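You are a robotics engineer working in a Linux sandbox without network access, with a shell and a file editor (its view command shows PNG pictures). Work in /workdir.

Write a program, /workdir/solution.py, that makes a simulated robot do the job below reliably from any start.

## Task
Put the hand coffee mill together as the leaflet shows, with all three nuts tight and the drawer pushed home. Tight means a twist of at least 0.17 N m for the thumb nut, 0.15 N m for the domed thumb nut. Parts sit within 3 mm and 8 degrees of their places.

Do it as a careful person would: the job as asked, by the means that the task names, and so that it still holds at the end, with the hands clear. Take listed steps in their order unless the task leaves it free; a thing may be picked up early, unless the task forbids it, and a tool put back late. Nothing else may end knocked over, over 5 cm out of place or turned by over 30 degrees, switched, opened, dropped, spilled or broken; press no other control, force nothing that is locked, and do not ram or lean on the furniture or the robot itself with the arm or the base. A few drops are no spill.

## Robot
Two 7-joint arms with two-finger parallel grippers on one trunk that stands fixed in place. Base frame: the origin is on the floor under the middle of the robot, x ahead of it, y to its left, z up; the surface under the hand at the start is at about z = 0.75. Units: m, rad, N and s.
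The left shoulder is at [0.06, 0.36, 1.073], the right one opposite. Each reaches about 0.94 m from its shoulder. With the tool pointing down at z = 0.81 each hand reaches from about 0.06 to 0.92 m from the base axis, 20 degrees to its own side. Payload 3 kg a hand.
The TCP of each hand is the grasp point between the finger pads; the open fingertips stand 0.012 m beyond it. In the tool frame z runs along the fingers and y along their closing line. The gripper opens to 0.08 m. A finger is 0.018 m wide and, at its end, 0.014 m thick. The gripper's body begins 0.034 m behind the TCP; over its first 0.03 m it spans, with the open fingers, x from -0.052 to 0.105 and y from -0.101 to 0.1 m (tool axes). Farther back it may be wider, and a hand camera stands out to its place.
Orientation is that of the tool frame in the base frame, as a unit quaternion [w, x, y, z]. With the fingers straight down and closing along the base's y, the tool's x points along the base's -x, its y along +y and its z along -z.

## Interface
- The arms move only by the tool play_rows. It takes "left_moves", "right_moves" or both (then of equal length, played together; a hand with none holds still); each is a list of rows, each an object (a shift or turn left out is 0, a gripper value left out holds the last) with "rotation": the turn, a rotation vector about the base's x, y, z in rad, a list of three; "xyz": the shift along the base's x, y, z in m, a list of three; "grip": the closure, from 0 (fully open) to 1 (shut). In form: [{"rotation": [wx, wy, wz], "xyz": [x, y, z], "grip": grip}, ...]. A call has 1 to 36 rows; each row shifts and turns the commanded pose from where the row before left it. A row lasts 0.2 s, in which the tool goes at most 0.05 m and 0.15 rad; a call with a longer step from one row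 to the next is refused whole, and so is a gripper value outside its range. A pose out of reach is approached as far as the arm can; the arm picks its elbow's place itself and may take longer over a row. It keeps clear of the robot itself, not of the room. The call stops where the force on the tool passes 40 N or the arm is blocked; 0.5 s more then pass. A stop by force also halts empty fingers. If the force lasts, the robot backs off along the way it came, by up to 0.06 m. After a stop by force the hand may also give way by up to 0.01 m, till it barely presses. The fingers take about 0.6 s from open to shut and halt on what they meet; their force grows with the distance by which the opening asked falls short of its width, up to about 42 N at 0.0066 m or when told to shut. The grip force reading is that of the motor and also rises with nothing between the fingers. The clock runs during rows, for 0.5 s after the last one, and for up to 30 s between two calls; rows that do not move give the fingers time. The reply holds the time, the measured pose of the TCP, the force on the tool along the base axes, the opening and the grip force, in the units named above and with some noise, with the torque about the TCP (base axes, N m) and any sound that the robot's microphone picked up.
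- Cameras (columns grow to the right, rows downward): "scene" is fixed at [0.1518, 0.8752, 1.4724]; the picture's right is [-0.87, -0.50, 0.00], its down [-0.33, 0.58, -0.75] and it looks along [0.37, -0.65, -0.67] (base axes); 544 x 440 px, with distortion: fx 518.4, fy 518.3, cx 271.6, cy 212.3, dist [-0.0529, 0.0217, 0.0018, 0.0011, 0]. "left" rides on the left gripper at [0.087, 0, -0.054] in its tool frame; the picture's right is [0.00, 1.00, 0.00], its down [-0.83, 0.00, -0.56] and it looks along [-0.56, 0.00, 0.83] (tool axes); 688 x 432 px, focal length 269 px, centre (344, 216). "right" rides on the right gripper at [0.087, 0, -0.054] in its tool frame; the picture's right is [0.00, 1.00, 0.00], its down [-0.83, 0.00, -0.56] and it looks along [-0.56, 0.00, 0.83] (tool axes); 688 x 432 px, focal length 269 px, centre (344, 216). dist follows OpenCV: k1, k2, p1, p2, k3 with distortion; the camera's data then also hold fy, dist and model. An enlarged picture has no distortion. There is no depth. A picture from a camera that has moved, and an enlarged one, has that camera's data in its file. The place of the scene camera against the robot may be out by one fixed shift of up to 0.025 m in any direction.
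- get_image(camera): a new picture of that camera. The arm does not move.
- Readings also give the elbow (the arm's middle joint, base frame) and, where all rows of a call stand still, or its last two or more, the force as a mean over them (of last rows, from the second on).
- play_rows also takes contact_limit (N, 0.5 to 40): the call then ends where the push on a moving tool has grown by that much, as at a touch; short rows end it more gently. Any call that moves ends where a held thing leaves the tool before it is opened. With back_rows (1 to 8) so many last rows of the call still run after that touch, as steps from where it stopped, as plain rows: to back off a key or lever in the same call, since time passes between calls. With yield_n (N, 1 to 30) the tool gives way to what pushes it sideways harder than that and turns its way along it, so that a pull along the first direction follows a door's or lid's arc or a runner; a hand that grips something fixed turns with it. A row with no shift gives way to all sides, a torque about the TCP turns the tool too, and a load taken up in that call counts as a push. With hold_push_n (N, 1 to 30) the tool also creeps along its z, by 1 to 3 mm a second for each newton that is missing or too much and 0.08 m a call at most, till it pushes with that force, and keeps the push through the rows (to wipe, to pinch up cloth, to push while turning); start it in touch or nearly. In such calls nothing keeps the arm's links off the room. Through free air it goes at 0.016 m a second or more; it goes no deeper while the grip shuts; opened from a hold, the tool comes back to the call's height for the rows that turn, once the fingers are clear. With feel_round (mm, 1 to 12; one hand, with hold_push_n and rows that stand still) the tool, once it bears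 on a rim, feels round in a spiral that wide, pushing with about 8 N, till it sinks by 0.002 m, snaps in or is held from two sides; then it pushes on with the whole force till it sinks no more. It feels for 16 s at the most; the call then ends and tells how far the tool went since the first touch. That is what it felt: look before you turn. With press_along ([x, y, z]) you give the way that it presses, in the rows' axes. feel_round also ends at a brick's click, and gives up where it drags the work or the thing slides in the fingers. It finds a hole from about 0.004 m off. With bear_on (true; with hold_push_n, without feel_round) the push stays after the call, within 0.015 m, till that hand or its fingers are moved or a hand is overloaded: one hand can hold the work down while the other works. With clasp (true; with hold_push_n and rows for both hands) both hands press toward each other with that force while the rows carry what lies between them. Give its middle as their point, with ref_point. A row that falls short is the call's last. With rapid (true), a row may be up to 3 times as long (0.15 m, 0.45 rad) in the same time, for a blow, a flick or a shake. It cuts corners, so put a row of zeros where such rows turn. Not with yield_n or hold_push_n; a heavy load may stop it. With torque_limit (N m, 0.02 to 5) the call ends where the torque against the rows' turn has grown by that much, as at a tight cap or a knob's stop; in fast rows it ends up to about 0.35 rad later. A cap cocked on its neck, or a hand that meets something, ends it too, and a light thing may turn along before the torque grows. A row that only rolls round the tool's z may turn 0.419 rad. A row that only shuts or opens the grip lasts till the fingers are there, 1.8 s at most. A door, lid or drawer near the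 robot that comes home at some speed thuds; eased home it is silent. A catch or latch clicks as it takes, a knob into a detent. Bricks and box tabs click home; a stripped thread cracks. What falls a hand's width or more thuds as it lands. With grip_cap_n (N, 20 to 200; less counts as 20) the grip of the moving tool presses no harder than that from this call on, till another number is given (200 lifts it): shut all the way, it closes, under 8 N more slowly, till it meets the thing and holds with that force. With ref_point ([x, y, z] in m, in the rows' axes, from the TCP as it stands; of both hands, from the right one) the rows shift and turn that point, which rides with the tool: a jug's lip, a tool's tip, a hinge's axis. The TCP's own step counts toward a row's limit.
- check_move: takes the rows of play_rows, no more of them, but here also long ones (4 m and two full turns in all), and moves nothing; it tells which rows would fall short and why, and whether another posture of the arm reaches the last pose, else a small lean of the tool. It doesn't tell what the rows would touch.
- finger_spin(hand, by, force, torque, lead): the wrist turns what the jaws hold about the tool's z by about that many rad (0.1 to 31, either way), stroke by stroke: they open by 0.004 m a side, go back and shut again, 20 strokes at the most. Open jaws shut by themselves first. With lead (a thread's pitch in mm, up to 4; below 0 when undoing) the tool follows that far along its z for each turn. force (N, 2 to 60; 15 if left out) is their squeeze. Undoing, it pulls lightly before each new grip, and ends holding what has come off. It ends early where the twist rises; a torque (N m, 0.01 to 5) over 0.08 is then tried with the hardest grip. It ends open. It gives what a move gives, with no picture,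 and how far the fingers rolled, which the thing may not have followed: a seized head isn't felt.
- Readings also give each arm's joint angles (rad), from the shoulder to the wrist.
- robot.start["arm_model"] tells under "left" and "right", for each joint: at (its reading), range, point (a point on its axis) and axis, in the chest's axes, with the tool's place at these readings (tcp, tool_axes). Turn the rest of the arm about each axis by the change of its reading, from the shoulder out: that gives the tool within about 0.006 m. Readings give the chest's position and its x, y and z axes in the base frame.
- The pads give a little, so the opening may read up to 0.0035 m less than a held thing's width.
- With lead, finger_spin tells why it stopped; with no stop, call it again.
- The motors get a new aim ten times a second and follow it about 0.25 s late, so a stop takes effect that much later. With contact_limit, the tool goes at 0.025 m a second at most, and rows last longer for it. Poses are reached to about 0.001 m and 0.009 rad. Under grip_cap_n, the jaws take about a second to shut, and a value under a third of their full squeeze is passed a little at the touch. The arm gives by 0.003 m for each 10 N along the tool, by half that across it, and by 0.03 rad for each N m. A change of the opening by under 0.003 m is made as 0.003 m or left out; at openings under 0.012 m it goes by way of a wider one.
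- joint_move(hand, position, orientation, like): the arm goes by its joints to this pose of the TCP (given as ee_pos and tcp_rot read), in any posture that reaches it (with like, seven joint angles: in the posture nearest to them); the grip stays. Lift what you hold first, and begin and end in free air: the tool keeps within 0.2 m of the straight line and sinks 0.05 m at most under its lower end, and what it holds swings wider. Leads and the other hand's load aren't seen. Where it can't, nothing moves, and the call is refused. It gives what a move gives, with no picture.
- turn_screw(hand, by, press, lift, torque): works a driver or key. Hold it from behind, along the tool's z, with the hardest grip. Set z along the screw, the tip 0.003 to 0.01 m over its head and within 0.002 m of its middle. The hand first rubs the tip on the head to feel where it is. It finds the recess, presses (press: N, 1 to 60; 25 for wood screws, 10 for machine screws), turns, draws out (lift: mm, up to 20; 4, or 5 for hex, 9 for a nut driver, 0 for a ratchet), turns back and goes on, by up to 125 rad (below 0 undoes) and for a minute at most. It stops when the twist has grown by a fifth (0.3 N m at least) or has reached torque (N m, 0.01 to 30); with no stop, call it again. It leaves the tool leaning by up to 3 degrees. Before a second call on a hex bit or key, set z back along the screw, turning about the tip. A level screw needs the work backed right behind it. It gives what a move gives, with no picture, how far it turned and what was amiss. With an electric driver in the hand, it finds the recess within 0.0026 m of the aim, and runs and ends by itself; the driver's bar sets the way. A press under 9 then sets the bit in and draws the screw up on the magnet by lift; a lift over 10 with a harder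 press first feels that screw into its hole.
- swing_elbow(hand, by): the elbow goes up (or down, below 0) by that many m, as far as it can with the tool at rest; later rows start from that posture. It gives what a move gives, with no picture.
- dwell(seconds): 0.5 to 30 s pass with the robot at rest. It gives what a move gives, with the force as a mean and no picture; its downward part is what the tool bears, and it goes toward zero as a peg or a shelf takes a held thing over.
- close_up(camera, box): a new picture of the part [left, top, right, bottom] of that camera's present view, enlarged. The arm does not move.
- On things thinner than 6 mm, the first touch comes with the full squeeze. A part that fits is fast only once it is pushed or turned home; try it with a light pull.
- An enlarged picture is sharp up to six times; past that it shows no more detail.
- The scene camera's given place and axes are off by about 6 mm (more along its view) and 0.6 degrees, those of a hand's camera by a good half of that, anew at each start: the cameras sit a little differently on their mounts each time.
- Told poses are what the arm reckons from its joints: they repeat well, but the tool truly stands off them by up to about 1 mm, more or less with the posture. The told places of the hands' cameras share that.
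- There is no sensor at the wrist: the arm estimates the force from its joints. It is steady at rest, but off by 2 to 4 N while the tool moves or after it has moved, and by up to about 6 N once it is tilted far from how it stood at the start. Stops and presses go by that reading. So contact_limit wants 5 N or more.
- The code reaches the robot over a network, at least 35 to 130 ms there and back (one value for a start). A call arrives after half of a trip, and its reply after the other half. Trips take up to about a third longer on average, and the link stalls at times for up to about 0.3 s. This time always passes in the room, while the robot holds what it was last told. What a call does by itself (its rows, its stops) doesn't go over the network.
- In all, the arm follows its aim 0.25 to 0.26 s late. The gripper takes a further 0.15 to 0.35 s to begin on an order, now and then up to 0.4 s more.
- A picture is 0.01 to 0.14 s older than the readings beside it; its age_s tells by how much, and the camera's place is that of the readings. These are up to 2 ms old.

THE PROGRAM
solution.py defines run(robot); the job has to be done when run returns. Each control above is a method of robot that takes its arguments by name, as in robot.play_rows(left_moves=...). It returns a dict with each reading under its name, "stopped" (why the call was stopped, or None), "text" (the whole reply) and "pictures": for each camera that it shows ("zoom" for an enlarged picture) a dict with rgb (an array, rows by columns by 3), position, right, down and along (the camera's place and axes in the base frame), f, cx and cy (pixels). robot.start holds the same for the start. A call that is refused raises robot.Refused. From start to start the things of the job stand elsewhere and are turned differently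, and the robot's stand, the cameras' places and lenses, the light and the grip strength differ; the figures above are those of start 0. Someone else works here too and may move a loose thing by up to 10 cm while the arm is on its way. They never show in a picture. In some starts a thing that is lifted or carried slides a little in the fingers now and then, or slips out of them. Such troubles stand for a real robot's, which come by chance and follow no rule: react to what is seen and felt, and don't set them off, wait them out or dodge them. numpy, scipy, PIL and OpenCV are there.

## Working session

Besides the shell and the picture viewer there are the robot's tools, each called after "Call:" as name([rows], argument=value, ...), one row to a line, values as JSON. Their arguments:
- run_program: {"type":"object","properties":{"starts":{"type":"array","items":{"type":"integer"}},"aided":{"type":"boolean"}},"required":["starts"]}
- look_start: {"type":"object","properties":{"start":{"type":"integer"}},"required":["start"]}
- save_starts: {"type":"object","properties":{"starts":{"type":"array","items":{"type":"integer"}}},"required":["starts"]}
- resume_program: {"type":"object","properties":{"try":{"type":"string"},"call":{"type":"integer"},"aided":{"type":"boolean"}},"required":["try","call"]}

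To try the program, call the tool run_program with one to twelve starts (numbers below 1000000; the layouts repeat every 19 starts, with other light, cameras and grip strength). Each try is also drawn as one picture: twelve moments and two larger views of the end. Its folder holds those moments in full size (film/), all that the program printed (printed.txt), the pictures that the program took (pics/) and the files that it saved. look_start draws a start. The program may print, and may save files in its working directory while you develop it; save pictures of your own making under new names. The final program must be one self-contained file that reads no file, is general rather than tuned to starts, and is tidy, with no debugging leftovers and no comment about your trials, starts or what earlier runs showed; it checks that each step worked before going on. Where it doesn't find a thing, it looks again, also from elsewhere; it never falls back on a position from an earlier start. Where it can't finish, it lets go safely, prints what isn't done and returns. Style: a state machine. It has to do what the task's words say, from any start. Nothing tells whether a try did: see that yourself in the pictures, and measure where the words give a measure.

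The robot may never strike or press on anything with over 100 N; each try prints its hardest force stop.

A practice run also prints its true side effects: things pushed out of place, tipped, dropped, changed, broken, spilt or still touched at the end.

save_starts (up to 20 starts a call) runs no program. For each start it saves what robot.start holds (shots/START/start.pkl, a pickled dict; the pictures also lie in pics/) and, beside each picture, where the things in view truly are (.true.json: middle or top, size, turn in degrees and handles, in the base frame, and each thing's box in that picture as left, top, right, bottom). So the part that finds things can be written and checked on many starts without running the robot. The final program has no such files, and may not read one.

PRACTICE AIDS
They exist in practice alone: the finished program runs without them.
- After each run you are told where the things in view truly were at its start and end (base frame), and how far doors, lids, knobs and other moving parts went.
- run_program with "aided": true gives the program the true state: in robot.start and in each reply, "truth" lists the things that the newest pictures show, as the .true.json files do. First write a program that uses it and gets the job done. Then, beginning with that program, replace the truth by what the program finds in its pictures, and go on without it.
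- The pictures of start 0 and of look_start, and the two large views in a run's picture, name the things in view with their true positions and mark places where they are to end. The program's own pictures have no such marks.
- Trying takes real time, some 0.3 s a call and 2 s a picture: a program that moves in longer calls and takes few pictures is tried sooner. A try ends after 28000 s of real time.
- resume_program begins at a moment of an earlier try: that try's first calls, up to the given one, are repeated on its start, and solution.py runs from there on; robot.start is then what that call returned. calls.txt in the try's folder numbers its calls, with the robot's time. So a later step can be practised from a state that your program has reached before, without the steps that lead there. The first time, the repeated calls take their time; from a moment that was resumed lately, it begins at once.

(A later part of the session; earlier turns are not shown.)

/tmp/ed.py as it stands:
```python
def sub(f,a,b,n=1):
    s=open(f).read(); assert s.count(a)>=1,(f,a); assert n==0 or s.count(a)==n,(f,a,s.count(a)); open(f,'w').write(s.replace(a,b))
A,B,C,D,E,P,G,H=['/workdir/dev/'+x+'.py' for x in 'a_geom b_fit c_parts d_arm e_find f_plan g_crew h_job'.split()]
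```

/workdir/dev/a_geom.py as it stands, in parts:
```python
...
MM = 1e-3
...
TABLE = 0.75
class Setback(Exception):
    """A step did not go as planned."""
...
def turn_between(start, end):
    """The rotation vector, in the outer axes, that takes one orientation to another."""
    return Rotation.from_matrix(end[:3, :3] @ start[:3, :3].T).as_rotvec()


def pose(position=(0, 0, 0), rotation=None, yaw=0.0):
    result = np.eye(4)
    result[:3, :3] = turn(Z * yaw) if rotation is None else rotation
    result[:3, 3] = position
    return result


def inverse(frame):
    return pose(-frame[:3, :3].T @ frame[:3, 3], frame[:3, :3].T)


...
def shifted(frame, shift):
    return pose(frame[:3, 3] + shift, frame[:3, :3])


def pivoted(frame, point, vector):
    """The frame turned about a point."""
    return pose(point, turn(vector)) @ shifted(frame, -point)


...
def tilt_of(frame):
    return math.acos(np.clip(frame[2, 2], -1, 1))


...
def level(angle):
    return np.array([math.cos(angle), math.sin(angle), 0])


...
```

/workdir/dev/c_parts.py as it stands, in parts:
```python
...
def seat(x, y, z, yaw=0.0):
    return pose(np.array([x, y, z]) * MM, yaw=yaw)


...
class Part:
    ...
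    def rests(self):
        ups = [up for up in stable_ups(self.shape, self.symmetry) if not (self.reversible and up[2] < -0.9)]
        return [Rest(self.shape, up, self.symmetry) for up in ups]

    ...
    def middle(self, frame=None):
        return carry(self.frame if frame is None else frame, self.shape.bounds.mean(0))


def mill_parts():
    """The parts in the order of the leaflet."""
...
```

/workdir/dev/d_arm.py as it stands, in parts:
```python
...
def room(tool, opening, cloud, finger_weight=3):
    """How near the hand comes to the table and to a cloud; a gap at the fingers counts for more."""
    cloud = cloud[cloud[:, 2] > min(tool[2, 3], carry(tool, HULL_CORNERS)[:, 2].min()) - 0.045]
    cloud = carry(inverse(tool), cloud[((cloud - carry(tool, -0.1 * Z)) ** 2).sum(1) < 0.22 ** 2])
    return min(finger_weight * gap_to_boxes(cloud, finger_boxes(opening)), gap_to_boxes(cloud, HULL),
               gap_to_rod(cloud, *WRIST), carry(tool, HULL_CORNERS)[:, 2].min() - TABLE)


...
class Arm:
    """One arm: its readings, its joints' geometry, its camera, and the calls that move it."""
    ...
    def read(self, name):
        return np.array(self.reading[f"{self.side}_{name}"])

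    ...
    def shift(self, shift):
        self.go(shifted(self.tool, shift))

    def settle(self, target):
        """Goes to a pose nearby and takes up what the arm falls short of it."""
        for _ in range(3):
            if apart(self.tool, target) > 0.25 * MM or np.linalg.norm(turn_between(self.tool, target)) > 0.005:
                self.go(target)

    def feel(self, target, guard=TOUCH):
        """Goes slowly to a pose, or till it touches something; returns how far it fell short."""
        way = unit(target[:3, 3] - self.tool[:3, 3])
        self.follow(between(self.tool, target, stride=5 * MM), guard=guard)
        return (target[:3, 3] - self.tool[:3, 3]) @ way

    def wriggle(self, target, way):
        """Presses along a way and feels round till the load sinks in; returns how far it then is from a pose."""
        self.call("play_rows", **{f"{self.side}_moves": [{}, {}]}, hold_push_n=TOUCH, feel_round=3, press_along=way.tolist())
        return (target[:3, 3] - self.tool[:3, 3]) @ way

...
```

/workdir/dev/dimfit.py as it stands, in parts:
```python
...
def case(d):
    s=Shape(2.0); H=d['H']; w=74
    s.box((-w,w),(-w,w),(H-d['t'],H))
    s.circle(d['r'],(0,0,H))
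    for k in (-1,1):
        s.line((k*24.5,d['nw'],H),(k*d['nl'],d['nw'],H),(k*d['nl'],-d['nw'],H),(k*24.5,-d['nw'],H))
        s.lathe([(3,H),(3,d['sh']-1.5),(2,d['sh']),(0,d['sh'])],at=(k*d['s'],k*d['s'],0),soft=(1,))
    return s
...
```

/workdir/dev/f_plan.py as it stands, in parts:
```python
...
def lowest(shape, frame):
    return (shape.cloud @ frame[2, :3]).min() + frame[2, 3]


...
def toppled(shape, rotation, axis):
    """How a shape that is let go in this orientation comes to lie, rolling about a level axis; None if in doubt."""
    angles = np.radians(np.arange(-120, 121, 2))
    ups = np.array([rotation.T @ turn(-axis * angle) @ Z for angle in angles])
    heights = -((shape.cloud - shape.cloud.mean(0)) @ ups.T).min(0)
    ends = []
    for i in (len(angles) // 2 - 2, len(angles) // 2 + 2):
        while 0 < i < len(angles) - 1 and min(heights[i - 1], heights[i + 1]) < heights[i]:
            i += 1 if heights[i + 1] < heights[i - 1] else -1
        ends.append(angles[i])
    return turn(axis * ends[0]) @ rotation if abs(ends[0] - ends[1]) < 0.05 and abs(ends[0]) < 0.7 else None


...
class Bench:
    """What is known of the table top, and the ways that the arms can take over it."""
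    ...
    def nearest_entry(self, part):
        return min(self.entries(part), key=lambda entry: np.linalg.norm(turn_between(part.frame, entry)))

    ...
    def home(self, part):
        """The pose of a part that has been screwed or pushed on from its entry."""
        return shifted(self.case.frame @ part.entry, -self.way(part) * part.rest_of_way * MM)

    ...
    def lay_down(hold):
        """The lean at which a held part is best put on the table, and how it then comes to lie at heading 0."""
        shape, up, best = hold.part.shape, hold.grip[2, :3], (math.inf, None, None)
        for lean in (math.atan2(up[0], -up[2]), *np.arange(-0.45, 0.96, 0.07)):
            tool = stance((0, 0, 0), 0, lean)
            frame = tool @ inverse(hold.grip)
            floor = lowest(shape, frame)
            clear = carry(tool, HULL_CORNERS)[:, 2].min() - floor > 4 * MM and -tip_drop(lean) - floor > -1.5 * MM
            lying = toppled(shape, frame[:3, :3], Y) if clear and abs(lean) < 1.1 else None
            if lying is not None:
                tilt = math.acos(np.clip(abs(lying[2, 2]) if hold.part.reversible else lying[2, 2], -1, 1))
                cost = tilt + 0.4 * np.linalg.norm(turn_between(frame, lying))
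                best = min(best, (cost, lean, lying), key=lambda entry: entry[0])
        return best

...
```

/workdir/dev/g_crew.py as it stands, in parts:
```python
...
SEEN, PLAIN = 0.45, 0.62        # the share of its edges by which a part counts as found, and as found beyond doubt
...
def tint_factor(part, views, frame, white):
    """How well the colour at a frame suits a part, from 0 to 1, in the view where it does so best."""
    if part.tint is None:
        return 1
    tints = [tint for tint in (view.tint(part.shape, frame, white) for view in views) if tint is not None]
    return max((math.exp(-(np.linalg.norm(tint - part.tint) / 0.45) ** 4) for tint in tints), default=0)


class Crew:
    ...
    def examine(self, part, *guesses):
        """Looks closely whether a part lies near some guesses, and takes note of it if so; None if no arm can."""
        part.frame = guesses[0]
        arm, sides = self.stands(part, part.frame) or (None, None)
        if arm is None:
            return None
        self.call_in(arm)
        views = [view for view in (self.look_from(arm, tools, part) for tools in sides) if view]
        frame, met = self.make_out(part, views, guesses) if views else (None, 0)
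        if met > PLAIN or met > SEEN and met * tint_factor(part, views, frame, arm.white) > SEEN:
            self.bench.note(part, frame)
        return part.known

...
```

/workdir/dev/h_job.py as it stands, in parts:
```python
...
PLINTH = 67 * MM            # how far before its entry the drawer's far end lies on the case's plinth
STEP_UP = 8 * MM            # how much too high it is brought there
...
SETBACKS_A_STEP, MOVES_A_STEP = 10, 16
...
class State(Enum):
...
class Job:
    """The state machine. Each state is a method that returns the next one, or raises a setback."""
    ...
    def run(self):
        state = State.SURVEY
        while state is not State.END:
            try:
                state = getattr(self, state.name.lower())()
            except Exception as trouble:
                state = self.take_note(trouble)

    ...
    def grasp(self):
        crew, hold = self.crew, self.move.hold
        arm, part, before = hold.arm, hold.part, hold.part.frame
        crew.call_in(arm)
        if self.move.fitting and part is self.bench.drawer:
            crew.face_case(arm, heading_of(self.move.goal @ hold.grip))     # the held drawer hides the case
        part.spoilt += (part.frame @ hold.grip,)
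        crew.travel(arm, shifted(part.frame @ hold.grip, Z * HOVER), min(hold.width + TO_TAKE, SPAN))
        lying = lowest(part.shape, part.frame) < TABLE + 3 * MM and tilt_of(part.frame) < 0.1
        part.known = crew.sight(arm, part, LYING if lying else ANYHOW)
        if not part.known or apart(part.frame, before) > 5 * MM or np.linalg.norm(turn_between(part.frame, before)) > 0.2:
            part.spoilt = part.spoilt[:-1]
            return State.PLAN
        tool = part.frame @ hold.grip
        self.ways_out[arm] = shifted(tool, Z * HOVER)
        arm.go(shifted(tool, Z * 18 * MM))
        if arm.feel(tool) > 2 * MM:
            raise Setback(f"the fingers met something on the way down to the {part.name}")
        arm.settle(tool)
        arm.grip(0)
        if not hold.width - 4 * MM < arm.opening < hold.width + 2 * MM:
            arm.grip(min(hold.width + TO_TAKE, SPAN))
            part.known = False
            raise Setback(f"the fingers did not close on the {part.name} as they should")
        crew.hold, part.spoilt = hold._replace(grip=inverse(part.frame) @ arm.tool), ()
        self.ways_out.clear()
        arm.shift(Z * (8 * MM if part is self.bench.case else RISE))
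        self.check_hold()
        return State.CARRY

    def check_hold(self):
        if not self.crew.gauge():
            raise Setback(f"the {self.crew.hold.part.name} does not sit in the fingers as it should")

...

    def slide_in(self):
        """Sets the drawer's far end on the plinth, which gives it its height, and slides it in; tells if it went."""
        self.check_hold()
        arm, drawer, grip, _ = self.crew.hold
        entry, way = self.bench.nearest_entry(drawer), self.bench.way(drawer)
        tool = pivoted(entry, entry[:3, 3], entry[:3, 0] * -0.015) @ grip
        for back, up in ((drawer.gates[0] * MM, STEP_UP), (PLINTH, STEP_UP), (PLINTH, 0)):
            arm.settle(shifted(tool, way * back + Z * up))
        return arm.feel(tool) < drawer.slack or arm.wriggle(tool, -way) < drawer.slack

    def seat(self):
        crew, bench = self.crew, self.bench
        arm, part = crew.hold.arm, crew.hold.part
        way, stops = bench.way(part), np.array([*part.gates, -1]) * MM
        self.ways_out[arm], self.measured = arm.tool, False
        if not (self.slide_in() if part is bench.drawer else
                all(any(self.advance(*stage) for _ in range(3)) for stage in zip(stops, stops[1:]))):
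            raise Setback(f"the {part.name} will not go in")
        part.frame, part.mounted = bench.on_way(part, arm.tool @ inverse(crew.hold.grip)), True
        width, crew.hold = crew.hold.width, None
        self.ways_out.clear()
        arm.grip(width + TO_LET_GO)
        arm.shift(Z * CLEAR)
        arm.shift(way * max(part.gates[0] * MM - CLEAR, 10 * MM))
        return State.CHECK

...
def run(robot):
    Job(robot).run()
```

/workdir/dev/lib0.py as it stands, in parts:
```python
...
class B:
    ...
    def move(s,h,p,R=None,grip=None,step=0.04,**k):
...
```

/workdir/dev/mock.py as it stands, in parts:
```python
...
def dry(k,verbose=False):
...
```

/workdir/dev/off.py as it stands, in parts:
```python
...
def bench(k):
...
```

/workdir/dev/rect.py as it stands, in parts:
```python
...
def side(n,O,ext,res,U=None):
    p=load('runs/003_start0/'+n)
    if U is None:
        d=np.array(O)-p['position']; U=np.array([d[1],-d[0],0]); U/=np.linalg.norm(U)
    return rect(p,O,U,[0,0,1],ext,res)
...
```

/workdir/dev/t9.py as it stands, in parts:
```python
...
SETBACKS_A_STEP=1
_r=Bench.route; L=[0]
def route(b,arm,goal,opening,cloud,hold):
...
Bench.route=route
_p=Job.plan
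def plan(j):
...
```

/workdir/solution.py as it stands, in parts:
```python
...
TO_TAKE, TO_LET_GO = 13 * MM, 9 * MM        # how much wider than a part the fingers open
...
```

```bash
cd /workdir; python3 - <<'E'
exec(open('/tmp/ed.py').read())
s=open(H).read()
a=s.index("    def slide_in(self):"); b=s.index("    def seat(self):")
s=s[:a]+'''    def slide_in(self):
        """Sets the drawer's far end on the plinth, which gives it its height, and slides it in as far as the hand
        has room; tells whether it went."""
        self.check_hold()
        arm, drawer, grip, width = self.crew.hold
        entry, way, cloud = self.bench.nearest_entry(drawer), self.bench.way(drawer), self.bench.cloud(drawer)
        tool = pivoted(entry, entry[:3, 3], entry[:3, 0] * -0.015) @ grip
        for back, up in ((drawer.gates[0] * MM, STEP_UP), (PLINTH, STEP_UP), (PLINTH, 0)):
            arm.settle(shifted(tool, way * back + Z * up))
        spare = min(room(shifted(tool, Z * rise), width + TO_LET_GO, cloud, 1) for rise in (0, CLEAR))
        goal = shifted(tool, -way * np.clip(spare - 5 * MM, 0, 10 * MM))
        short = arm.feel(goal)
        if short > 3 * MM:
            short = arm.wriggle(goal, -way)
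            arm.shift(way * max(-short, 0))
        return short < drawer.slack

'''+s[b:]
open(H,'w').write(s)
sub(P,"if abs(ends[0] - ends[1]) < 0.05 and abs(ends[0]) < 0.7 else None","if abs(ends[0] - ends[1]) < 0.05 else None")
sub(P,'''                cost = tilt + 0.4 * np.linalg.norm(turn_between(frame, lying))
                best = min(best, (cost, lean, lying), key=lambda entry: entry[0])''','''                fall = np.linalg.norm(turn_between(frame, lying))
                best = min(best, (tilt + 0.4 * fall + 3 * max(fall - 0.7, 0), lean, lying), key=lambda entry: entry[0])''')
sub(H,'''        self.check_hold()
        return State.CARRY
''','''        lifted = arm.tool @ inverse(crew.hold.grip)
        self.check_hold()
        if lying and self.move.fitting and np.linalg.norm(turn_between(part.frame, lifted) * (1, 1, 0)) > 0.1:
            raise Setback(f"the {part.name} has begun to slide in the fingers")
        return State.CARRY
''')
sub(G,'''        if met > PLAIN or met > SEEN and met * tint_factor(part, views, frame, arm.white) > SEEN:''','''        if met > PLAIN or met > SEEN and len(views) > 1 and met * tint_factor(part, views, frame, arm.white) > SEEN:''')
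s=open('dev/t9.py').read()
a=s.index("_r=Bench.route"); b=s.index("_p=Job.plan")
s=s[:a]+'''_s=Arm.swing_to
def sw(a,t):
    import sys
    if sys._getframe(1).f_locals.get('hold'): print('  JM with load',sys._getframe(1).f_locals['hold'].part.name,a.side)
    _s(a,t)
Arm.swing_to=sw
'''+s[b:]
open('dev/t9.py','w').write(s)
open('dev/t23.py','w').write('''__name__='x'; exec(open('/workdir/dev/mock.py').read().replace("t0=time.time(); j.run(); print(","return j,m\\n    print("))
SETBACKS_A_STEP=2; MOVES_A_STEP=7
import io,contextlib
def trial(k,idx,r,seed):
    j,m=dry(k); b=j.bench; part=b.parts[idx]; rng=np.random.default_rng(seed)
    j.surveyed=j.measured=True; b.left.calibrated=b.right.calibrated=True
    b.case.frame=pose((.6,.28,TABLE),yaw=math.radians(-165)); b.case.done=True
    for p in b.parts[1:idx]: p.frame,p.mounted,p.done=b.home(p),True,True
    for p in b.parts[idx+1:]: p.frame,p.known=None,False
    a=rng.uniform(1.6,4.7); part.frame=pose(b.case.frame[:3,3]+rng.uniform(.16,.24)*level(a),yaw=rng.uniform(0,6.3))@part.rests[r].frame
    log=[]; _p=j.plan
    def plan():
        if part.mounted: return State.END
        s=_p()
        if s is State.GRASP: log.append('%s%s t%.0f'%(j.move.hold.arm.side[0],'' if j.move.hold.part is part else j.move.hold.part.name,math.degrees(tilt_of(part.frame)))+(' fit' if j.move.fitting else ''))
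        return s
    def find():
        if j.move and j.move.hold.part is part:
            R=toppled(part.shape,part.frame[:3,:3],j.move.hold.arm.tool[:3,1])
            if R is not None:
                f=pose(rotation=R); part.frame=shifted(f,[*(part.middle()-part.middle(f))[:2],TABLE-lowest(part.shape,f)])
        part.known=True; return State.PLAN
    j.plan,j.find=plan,find; j.leave=lambda:State.END
    with contextlib.redirect_stdout(io.StringIO()) as o: j.run()
    return ('ok ' if part.mounted else 'FAIL ')+' > '.join(log)+('' if part.mounted else ' '+o.getvalue()[-60:].replace('\\n','|'))
for idx in map(int,sys.argv[1:]):
    p=mill_parts()[idx]
    for r,rest in enumerate(p.rests):
        if r: print(p.name,rest.up.round(2),'|',' || '.join(trial(0,idx,r,s) for s in range(3)),flush=True)
''')
E
export OMP_NUM_THREADS=1; (timeout 550 python3 dev/t23.py 1 2 3 4 > /tmp/a.txt 2>&1 &); timeout 550 python3 dev/t23.py 6 7 8 9 > /tmp/b.txt 2>&1; sleep 20; cat /tmp/a.txt /tmp/b.txt | cut -c1-330
```

```text
spindle [ 0.99  0.   -0.13] | ok r t98 fit || ok l t98 fit || ok l t98 fit
spindle [ 0. -0. -1.] | FAIL  .7 -0.5  1.4  0.4  1.5 -3. ]|spindle: no hand can get at it| || FAIL  .7 -0.5  1.4  0.4  1.5 -3. ]|spindle: no hand can get at it| || FAIL  .7 -0.5  1.4  0.4  1.5 -3. ]|spindle: no hand can get at it|
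ring burr [-0. -0. -1.] | FAIL l t180  -0.   2.7  1.1  0.5 -2.5]|ring burr: no hand can get at it| || FAIL l t180  -0.   2.7 -1.2  1.  -0.3]|ring burr: no hand can get at it| || FAIL l t180  -0.   2.  -0.2  1.5 -0.2]|ring burr: no hand can get at it|
ring burr [-0.42  0.91 -0.  ] | FAIL   -0.5  1.4  0.4  1.5 -3. ]|ring burr: no hand can get at it| || FAIL   -0.5  1.4  0.4  1.5 -3. ]|ring burr: no hand can get at it| || FAIL   -0.5  1.4  0.4  1.5 -3. ]|ring burr: no hand can get at it|
ring burr [-0.42 -0.91 -0.  ] | FAIL   -0.5  1.4  0.4  1.5 -3. ]|ring burr: no hand can get at it| || FAIL   -0.5  1.4  0.4  1.5 -3. ]|ring burr: no hand can get at it| || FAIL   -0.5  1.4  0.4  1.5 -3. ]|ring burr: no hand can get at it|
ring burr [-0.09 -1.   -0.  ] | FAIL   -0.5  1.4  0.4  1.5 -3. ]|ring burr: no hand can get at it| || FAIL   -0.5  1.4  0.4  1.5 -3. ]|ring burr: no hand can get at it| || FAIL   -0.5  1.4  0.4  1.5 -3. ]|ring burr: no hand can get at it|
ring burr [ 0.8  -0.37  0.48] | ok l t61 > l t0 fit || ok l t61 > l t0 fit || ok l t61 > l t0 fit
ring burr [0.8  0.37 0.48] | ok l t61 > l t0 fit || ok l t61 > l t0 fit || ok l t61 > l t0 fit
ring burr [ 0.86 -0.    0.51] | ok l t59 > l t0 fit || ok l t59 > l t0 fit || ok l t59 > l t0 fit
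ring burr [ 0.7  -0.49 -0.52] | ok l t121 > l t67 > l t0 fit || ok l t121 > l t68 > l t1 fit || ok l t121 > l t0 fit
ring burr [ 0.7   0.49 -0.52] | ok l t121 > l t0 fit || ok l t121 > l t0 fit || ok l t121 > l t0 fit
hopper [ 0.  0. -1.] | FAIL  0.7 -0.5  1.4  0.4  1.5 -3. ]|hopper: no hand can get at it| || FAIL  0.7 -0.5  1.4  0.4  1.5 -3. ]|hopper: no hand can get at it| || FAIL  0.7 -0.5  1.4  0.4  1.5 -3. ]|hopper: no hand can get at it|
hopper [ 0.22 -0.34 -0.91] | FAIL  0.7 -0.5  1.4  0.4  1.5 -3. ]|hopper: no hand can get at it| || FAIL  0.7 -0.5  1.4  0.4  1.5 -3. ]|hopper: no hand can get at it| || FAIL  0.7 -0.5  1.4  0.4  1.5 -3. ]|hopper: no hand can get at it|
hopper [ 0.22  0.34 -0.91] | FAIL  0.7 -0.5  1.4  0.4  1.5 -3. ]|hopper: no hand can get at it| || FAIL  0.7 -0.5  1.4  0.4  1.5 -3. ]|hopper: no hand can get at it| || FAIL  0.7 -0.5  1.4  0.4  1.5 -3. ]|hopper: no hand can get at it|
hopper [-0.4  -0.07 -0.91] | FAIL  0.7 -0.5  1.4  0.4  1.5 -3. ]|hopper: no hand can get at it| || FAIL  0.7 -0.5  1.4  0.4  1.5 -3. ]|hopper: no hand can get at it| || FAIL  0.7 -0.5  1.4  0.4  1.5 -3. ]|hopper: no hand can get at it|
hopper [-0.24 -0.95  0.18] | FAIL  0.7 -0.5  1.4  0.4  1.5 -3. ]|hopper: no hand can get at it| || FAIL  0.7 -0.5  1.4  0.4  1.5 -3. ]|hopper: no hand can get at it| || FAIL  0.7 -0.5  1.4  0.4  1.5 -3. ]|hopper: no hand can get at it|
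hopper [ 0.24 -0.95  0.18] | ok l t80 fit || ok r t80 > l t0 fit || ok l t80 > l t0 fit
hopper [ 0.48 -0.75 -0.46] | FAIL  0.7 -0.5  1.4  0.4  1.5 -3. ]|hopper: no hand can get at it| || FAIL  0.7 -0.5  1.4  0.4  1.5 -3. ]|hopper: no hand can get at it| || FAIL  0.7 -0.5  1.4  0.4  1.5 -3. ]|hopper: no hand can get at it|
hopper [ 0.48  0.75 -0.46] | FAIL  0.7 -0.5  1.4  0.4  1.5 -3. ]|hopper: no hand can get at it| || FAIL  0.7 -0.5  1.4  0.4  1.5 -3. ]|hopper: no hand can get at it| || FAIL  0.7 -0.5  1.4  0.4  1.5 -3. ]|hopper: no hand can get at it|
first thumb nut [ 0. -0. -1.] | ok l t180 > l t90 fit || ok l t180 > l t90 fit || ok l t180 > l t90 fit
first thumb nut [0.   0.81 0.59] | FAIL   1.4  0.4  1.5 -3. ]|first thumb nut: no hand can get at it| || ok l t54 fit || FAIL   1.4  0.4  1.5 -3. ]|first thumb nut: no hand can get at it|
first thumb nut [-0.76  0.65  0.  ] | ok l t90 fit || ok l t90 fit || ok l t90 fit
collar [ 0.82 -0.57 -0.  ] | ok r t90 fit || ok r t90 fit || ok l t90 fit
crank [-0.06 -0.93  0.36] | FAIL   0.7 -0.5  1.4  0.4  1.5 -3. ]|crank: no hand can get at it| || FAIL   0.7 -0.5  1.4  0.4  1.5 -3. ]|crank: no hand can get at it| || FAIL   0.7 -0.5  1.4  0.4  1.5 -3. ]|crank: no hand can get at it|
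crank [-0.06  0.93  0.36] | FAIL   0.7 -0.5  1.4  0.4  1.5 -3. ]|crank: no hand can get at it| || ok l t69 > l t0 fit || FAIL   0.7 -0.5  1.4  0.4  1.5 -3. ]|crank: no hand can get at it|
crank [ 0.03 -1.   -0.  ] | FAIL   0.7 -0.5  1.4  0.4  1.5 -3. ]|crank: no hand can get at it| || FAIL   0.7 -0.5  1.4  0.4  1.5 -3. ]|crank: no hand can get at it| || FAIL   0.7 -0.5  1.4  0.4  1.5 -3. ]|crank: no hand can get at it|
crank [0.03 1.   0.  ] | FAIL   0.7 -0.5  1.4  0.4  1.5 -3. ]|crank: no hand can get at it| || ok l t90 > l t0 fit || ok l t90 > l t0 fit
crank [ 0.29 -0.   -0.96] | FAIL   0.7 -0.5  1.4  0.4  1.5 -3. ]|crank: no hand can get at it| || FAIL   0.7 -0.5  1.4  0.4  1.5 -3. ]|crank: no hand can get at it| || FAIL   0.7 -0.5  1.4  0.4  1.5 -3. ]|crank: no hand can get at it|
crank [ 0.22 -0.66 -0.71] | FAIL   0.7 -0.5  1.4  0.4  1.5 -3. ]|crank: no hand can get at it| || FAIL   0.7 -0.5  1.4  0.4  1.5 -3. ]|crank: no hand can get at it| || FAIL   0.7 -0.5  1.4  0.4  1.5 -3. ]|crank: no hand can get at it|
crank [ 0.22  0.66 -0.71] | FAIL   0.7 -0.5  1.4  0.4  1.5 -3. ]|crank: no hand can get at it| || FAIL   0.7 -0.5  1.4  0.4  1.5 -3. ]|crank: no hand can get at it| || FAIL   0.7 -0.5  1.4  0.4  1.5 -3. ]|crank: no hand can get at it|
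```

```bash
cd /workdir && ls dev && wc -l dev/*.py && cat dev/build.sh && cat dev/c_parts.py
```

```text
a_geom.py
b_fit.py
build.sh
c_parts.py
d_arm.py
dim2.py
dim3.py
dimfit.py
e_find.py
f_plan.py
g_crew.py
h_job.py
lay.py
lg.sh
lib0.py
mock.py
mont.py
mosaic.py
mount0.npy
off.py
rect.py
st.py
sv.py
t1.py
t10.py
t11.py
t12.py
t13.py
t14.py
t15.py
t16.py
t17.py
t18.py
t19.py
t2.py
t20.py
t21.py
t22.py
t23.py
t3.py
t4.py
t5.py
t6.py
t7.py
t8.py
t9.py
tv.py
x1.py
x2.py
x3.py
x4.py
x5.py
z_debug.py
z_res.py
z_x1.py
   225 dev/a_geom.py
   178 dev/b_fit.py
   189 dev/c_parts.py
   335 dev/d_arm.py
    92 dev/dim2.py
    36 dev/dim3.py
    75 dev/dimfit.py
   159 dev/e_find.py
   496 dev/f_plan.py
   429 dev/g_crew.py
   428 dev/h_job.py
    30 dev/lay.py
    50 dev/lib0.py
    84 dev/mock.py
    13 dev/mont.py
    14 dev/mosaic.py
    26 dev/off.py
    40 dev/rect.py
    13 dev/st.py
     8 dev/sv.py
    17 dev/t1.py
     8 dev/t10.py
     6 dev/t11.py
     9 dev/t12.py
     8 dev/t13.py
    18 dev/t14.py
    19 dev/t15.py
    20 dev/t16.py
    18 dev/t17.py
    15 dev/t18.py
    17 dev/t19.py
    23 dev/t2.py
    10 dev/t20.py
    13 dev/t21.py
    15 dev/t22.py
    29 dev/t23.py
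    26 dev/t3.py
    22 dev/t4.py
    16 dev/t5.py
    30 dev/t6.py
    16 dev/t7.py
     7 dev/t8.py
    18 dev/t9.py
    16 dev/tv.py
   105 dev/x1.py
    23 dev/x2.py
    47 dev/x3.py
    16 dev/x4.py
    16 dev/x5.py
   109 dev/z_debug.py
    14 dev/z_res.py
    18 dev/z_x1.py
  3664 total
#!/bin/sh
cd /workdir/dev && cat a_geom.py b_fit.py e_find.py c_parts.py d_arm.py f_plan.py g_crew.py h_job.py $1 > ../solution.py && python3 -m py_compile ../solution.py && rm -rf ../__pycache__


# --------------------------------------------------------------------------- the mill's parts

LID = 87                    # height of the case's top, mm
SQUARE = 100.7              # height of the middle of the square on the spindle, mm
PITCH = 1 * MM              # of all three threads
STUD = 58.1                 # the studs stand this far out along both axes, mm
DRAWER_KNOB = np.array([0, -26.8, 19.5]) * MM       # where the drawer is pushed, in its axes


def cap(radius, foot, top, steps=6):
    """The corners of a rounded top."""
    angles = np.linspace(0, math.pi / 2, steps)[:-1]
    return [(radius * math.cos(a), foot + (top - foot) * math.sin(a)) for a in angles] + [(0, top)]


def case_shape():
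    """The drawer's opening faces -y."""
    shape = Shape(2.0).box((-73.9, 73.9), (-73.9, 73.9), (75.4, LID)).circle(24.4, (0, 0, LID))
    shape.box((-73.5, 73.5), (-73.5, 73.5), (0, 12), edges=False)
    shape.box((-64, 64), (-64, 64), (12, 75.4), edges=False)
    for side in (-1, 1):
        shape.line(*[(side * x, y, LID) for x, y in ((24.5, 6.3), (33.6, 6.3), (33.6, -6.3), (24.5, -6.3))])
        shape.lathe([(2.9, LID), (2.9, 103.5), (2, 105.2), (0, 105.2)], (side * STUD, side * STUD, 0), soft=(1,))
    shape.cloud = shape.cloud[np.linalg.norm(shape.cloud[:, :2], axis=1) > 24.4 * MM]
    return shape


def opening_shape():
    """The rim of the drawer's opening in the case."""
    shape = Shape(1.5).line((-41.2, -64.2, 13), (-41.2, -64.2, 51.5), (41.2, -64.2, 51.5), (41.2, -64.2, 13))
    return shape.box((-64, 64), (-64, 64), (12, 75.4), edges=False)


THREADED_TIP = [(2.85, 105.2), (2.85, 115.7), (1.9, 117.3), (0, 117.3)]


def spindle_shape():
    shape = Shape(0.7).lathe([(0, 0), (4, 0), (4, 13.2), (16.6, 13.2), (7.7, 37.2), (4.92, 37.2), (4.92, 96.2),
                              (0, 96.2)])
    shape.box((-3.25, 3.25), (-3.25, 3.25), (96.2, 105.2), edges=False)
    return shape.lathe(THREADED_TIP, soft=(1,))


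def square_shape():
    """The spindle's upper end, about the middle of its square."""
    shape = Shape(0.3).box((-3.25, 3.25), (-3.25, 3.25), (-4.5, 4.5))
    shape.lathe([(4.92, -12), (4.92, -4.5), (0, -4.5)])
    return shape.lathe(THREADED_TIP, (0, 0, -SQUARE), soft=(1,))


def ears_shape():
    """The two lugs of the ring burr."""
    return Shape(1.0).box((22.8, 32.5), (-5, 5), (16, 20)).box((-22.8, -32.5), (-5, 5), (16, 20))


def ring_shape():
    return ears_shape().lathe([(15, 0), (22.5, 0), (23.5, 1), (23.5, 30), (22.5, 31), (18.45, 31), (12.9, 18), (15, 0)],
                              soft=(6,))


def hopper_shape():
    shape = Shape(1.2).lathe([(24.4, 0), (34.1, 0), (34.1, 3.9), (27.6, 3.9), (27.6, 9.2), (41.3, 39.9), (38.05, 39.9),
                              (24.4, 8.4), (24.4, 0)], soft=(4, 7))
    shape.lathe([(5.4, 27), (11, 27), (11, 52.9), (10, 53.9), (5.4, 53.9), (5.4, 27)])
    for side in (-1, 1):
        shape.box((side * 32, side * 93), (-11, 11), (0, 3.5)).circle(4, (side * 82.2, 0, 3.5))
    return shape


def nut_shape():
    return Shape(0.6).lathe([(3.3, 0), (6.7, 0), (6.7, 8), (12.53, 8), (12.53, 17), (11.5, 18), (3.3, 18), (3.3, 0)])


def collar_shape():
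    return Shape(0.7).lathe([(6.1, 0), (15, 0), (16, 1), (16, 7), (15, 8), (6.1, 8), (5.55, 4), (6.1, 0)], soft=(6,))


def crank_shape():
    """The hub lies at the origin, the knob along +x."""
    shape = Shape(0.8).lathe([(0, 0), (10.45, 0), (10.45, 9.4), (9.85, 10), (0, 10)])
    shape.line(*[(3.7 * x, 3.7 * y, 10) for x, y in ((1, 1), (-1, 1), (-1, -1), (1, -1), (1, 1))])
    shape.box((8.5, 91.9), (-5.6, 5.6), (4, 7.8))
    knob = [(0, 0), (5, 0), (5, 4), (6, 7.8), (6, 16.5), (9.8, 17.5), (12.85, 20.5)] + cap(12.85, 31.6, 38)
    return shape.lathe(knob, (85, 0, 0), soft=range(4, 12))


def dome_shape():
    return Shape(0.6).lathe([(0, 0), (12.53, 0), (12.53, 13.2)] + cap(12.2, 13.2, 19.5, 7), soft=range(4, 9))


def drawer_shape():
    """The origin lies at the foot of the front's inner face, and the knob points along -y."""
    shape = Shape(2.0).box((-44.7, 44.7), (-7.6, 0), (0, 42)).box((-40, 40), (111.4, 116.2), (0, 36))
    shape.box((-35.2, 35.2), (0, 111.4), (0, 5))
    for side in (-1, 1):
        shape.box((side * 40, side * 35.2), (0, 111.4), (0, 36))
    knob = [(3.9, 0), (3.9, 7.5), (8.7, 10.4), (8.7, 17.7), (6.7, 19.2), (0, 19.2)]
    return shape.lathe(knob, (0, -7.6, 21), turn(X * math.pi / 2), soft=(2, 3))


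def bottle_shape():
    """A square syrup bottle, which is no part of the mill."""
    return Shape(2.0).box((-24, 24), (-24, 24), (5, 105)).lathe([(14, 105), (14, 133), (10, 133)])


ROUND = 24                  # the symmetry of a part that looks alike all round
ACROSS, ALONG = (Y, -Y), (X, -X)

# Where the fingers may close on a part: the middle between them and the closing lines (None for any line across
# its z), in its axes; the width; how far the fingertips go past the middle; whether the part can be fitted so.
Pinch = namedtuple("Pinch", "centre closings width depth fits", defaults=(True,))


def seat(x, y, z, yaw=0.0):
    return pose(np.array([x, y, z]) * MM, yaw=yaw)


@dataclass(eq=False)
class Part:
    """A part of the mill: what it looks like, how it is held and fitted, and what is known of it."""

    name: str
    shape: Shape
    symmetry: int                   # how many turns about its z look alike
    tint: tuple                     # see View.tint
    pinches: list
    entry: np.ndarray = None        # where the hand lets go of it, in the case's axes
    gates: tuple = ()               # how far before the entry the hand stops to take aim, mm
    way: tuple = (0, 0, 1)          # from the entry back along the way that it comes
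    rest_of_way: float = 0          # how far it is then screwed or pushed on, mm
    reversible: bool = False
    frame: np.ndarray = None        # its pose when last seen
    known: bool = False
    mounted: bool = False
    done: bool = False
    spoilt: tuple = ()              # tool poses at which taking it has failed
    in_vain: tuple = ()             # places where it has been looked for since it was lost

    @cached_property
    def rests(self):
        ups = [up for up in stable_ups(self.shape, self.symmetry) if not (self.reversible and up[2] < -0.9)]
        return [Rest(self.shape, up, self.symmetry) for up in ups]

    @property
    def slack(self):
        """How far short of its entry it may come to rest, as a nut does on the start of its thread."""
        return (2 + 0.3 * self.rest_of_way) * MM

    @property
    def cloud(self):
        return carry(self.frame, self.shape.cloud)

    def corners(self, margin=6 * MM):
        return carry(self.frame, list(product(*(self.shape.bounds + [[-margin], [margin]]).T)))

    def middle(self, frame=None):
        return carry(self.frame if frame is None else frame, self.shape.bounds.mean(0))


def mill_parts():
    """The parts in the order of the leaflet."""
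    plate = [Pinch(48.3 * side * axis + 82 * Z, (axis, -axis), 51.3, 5) for axis in (Y, X) for side in (-1, 1)]
    walls = [Pinch((37.6 * side, y, 29), ALONG, 4.8, 7, y < 20) for y in (18, 56, 96) for side in (-1, 1)]
    nuts = [Part(f"{which} thumb nut", nut_shape(), ROUND, (0.15, -0.56), [Pinch((0, 0, 13), None, 25, 6.5)],
                 seat(side * STUD, side * STUD, 98), (11,), rest_of_way=7)
            for which, side in (("first", 1), ("second", -1))]
    return [
        Part("case", case_shape(), 2, (0.35, -0.2), plate),
        Part("spindle", spindle_shape(), ROUND, (0.08, -0.06), [Pinch((0, 0, 82), None, 9.8, 6)],
             seat(0, 0, 54), (56, 17)),
        Part("ring burr", ring_shape(), 2, (0.04, 0.0),
             [Pinch((0, 0, 26), None, 47, 3.6), Pinch((0, 0, 14), None, 47, 5, False)], seat(0, 0, 67), (111, 24)),
        Part("hopper", hopper_shape(), 2, (0.44, -1.1),
             [Pinch((0, 0, 48.5), None, 22, 6), Pinch((0, 0, 51), None, 22, 4, False),
              Pinch((0, 0, 2), ACROSS, 68.2, 4, False)], seat(0, 0, LID, math.pi / 4), (91, 60, 21)),
        *nuts,
        Part("collar", collar_shape(), ROUND, (0.77, -0.13), [Pinch((0, 0, 4), None, 32, 2.8)],
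             seat(0, 0, 141), (34,), reversible=True),
        Part("crank", crank_shape(), 1, (0.07, 0.06),
             [Pinch((0, 0, 5), (Y,), 20.9, 3.8), Pinch((45, 0, 5.9), ACROSS, 11.2, 4.7, False),
              Pinch((85, 0, 27), None, 25.7, 6, False), Pinch((45, 0, 5.9), (Z, -Z), 3.8, 4, False)],
             seat(0, 0, 150), (33,)),
        Part("domed nut", dome_shape(), ROUND, (0.03, 0.03), [Pinch((0, 0, 6.6), None, 25, 5.2)],
             seat(0, 0, 165), (11,), rest_of_way=5),
        Part("drawer", drawer_shape(), 1, (0.33, -0.27), [*walls, Pinch((0, 113.8, 29), ACROSS, 4.8, 7, False)],
             seat(0, -118, 12.8), (86,), (0, -1, 0), 53.8),
    ]
```

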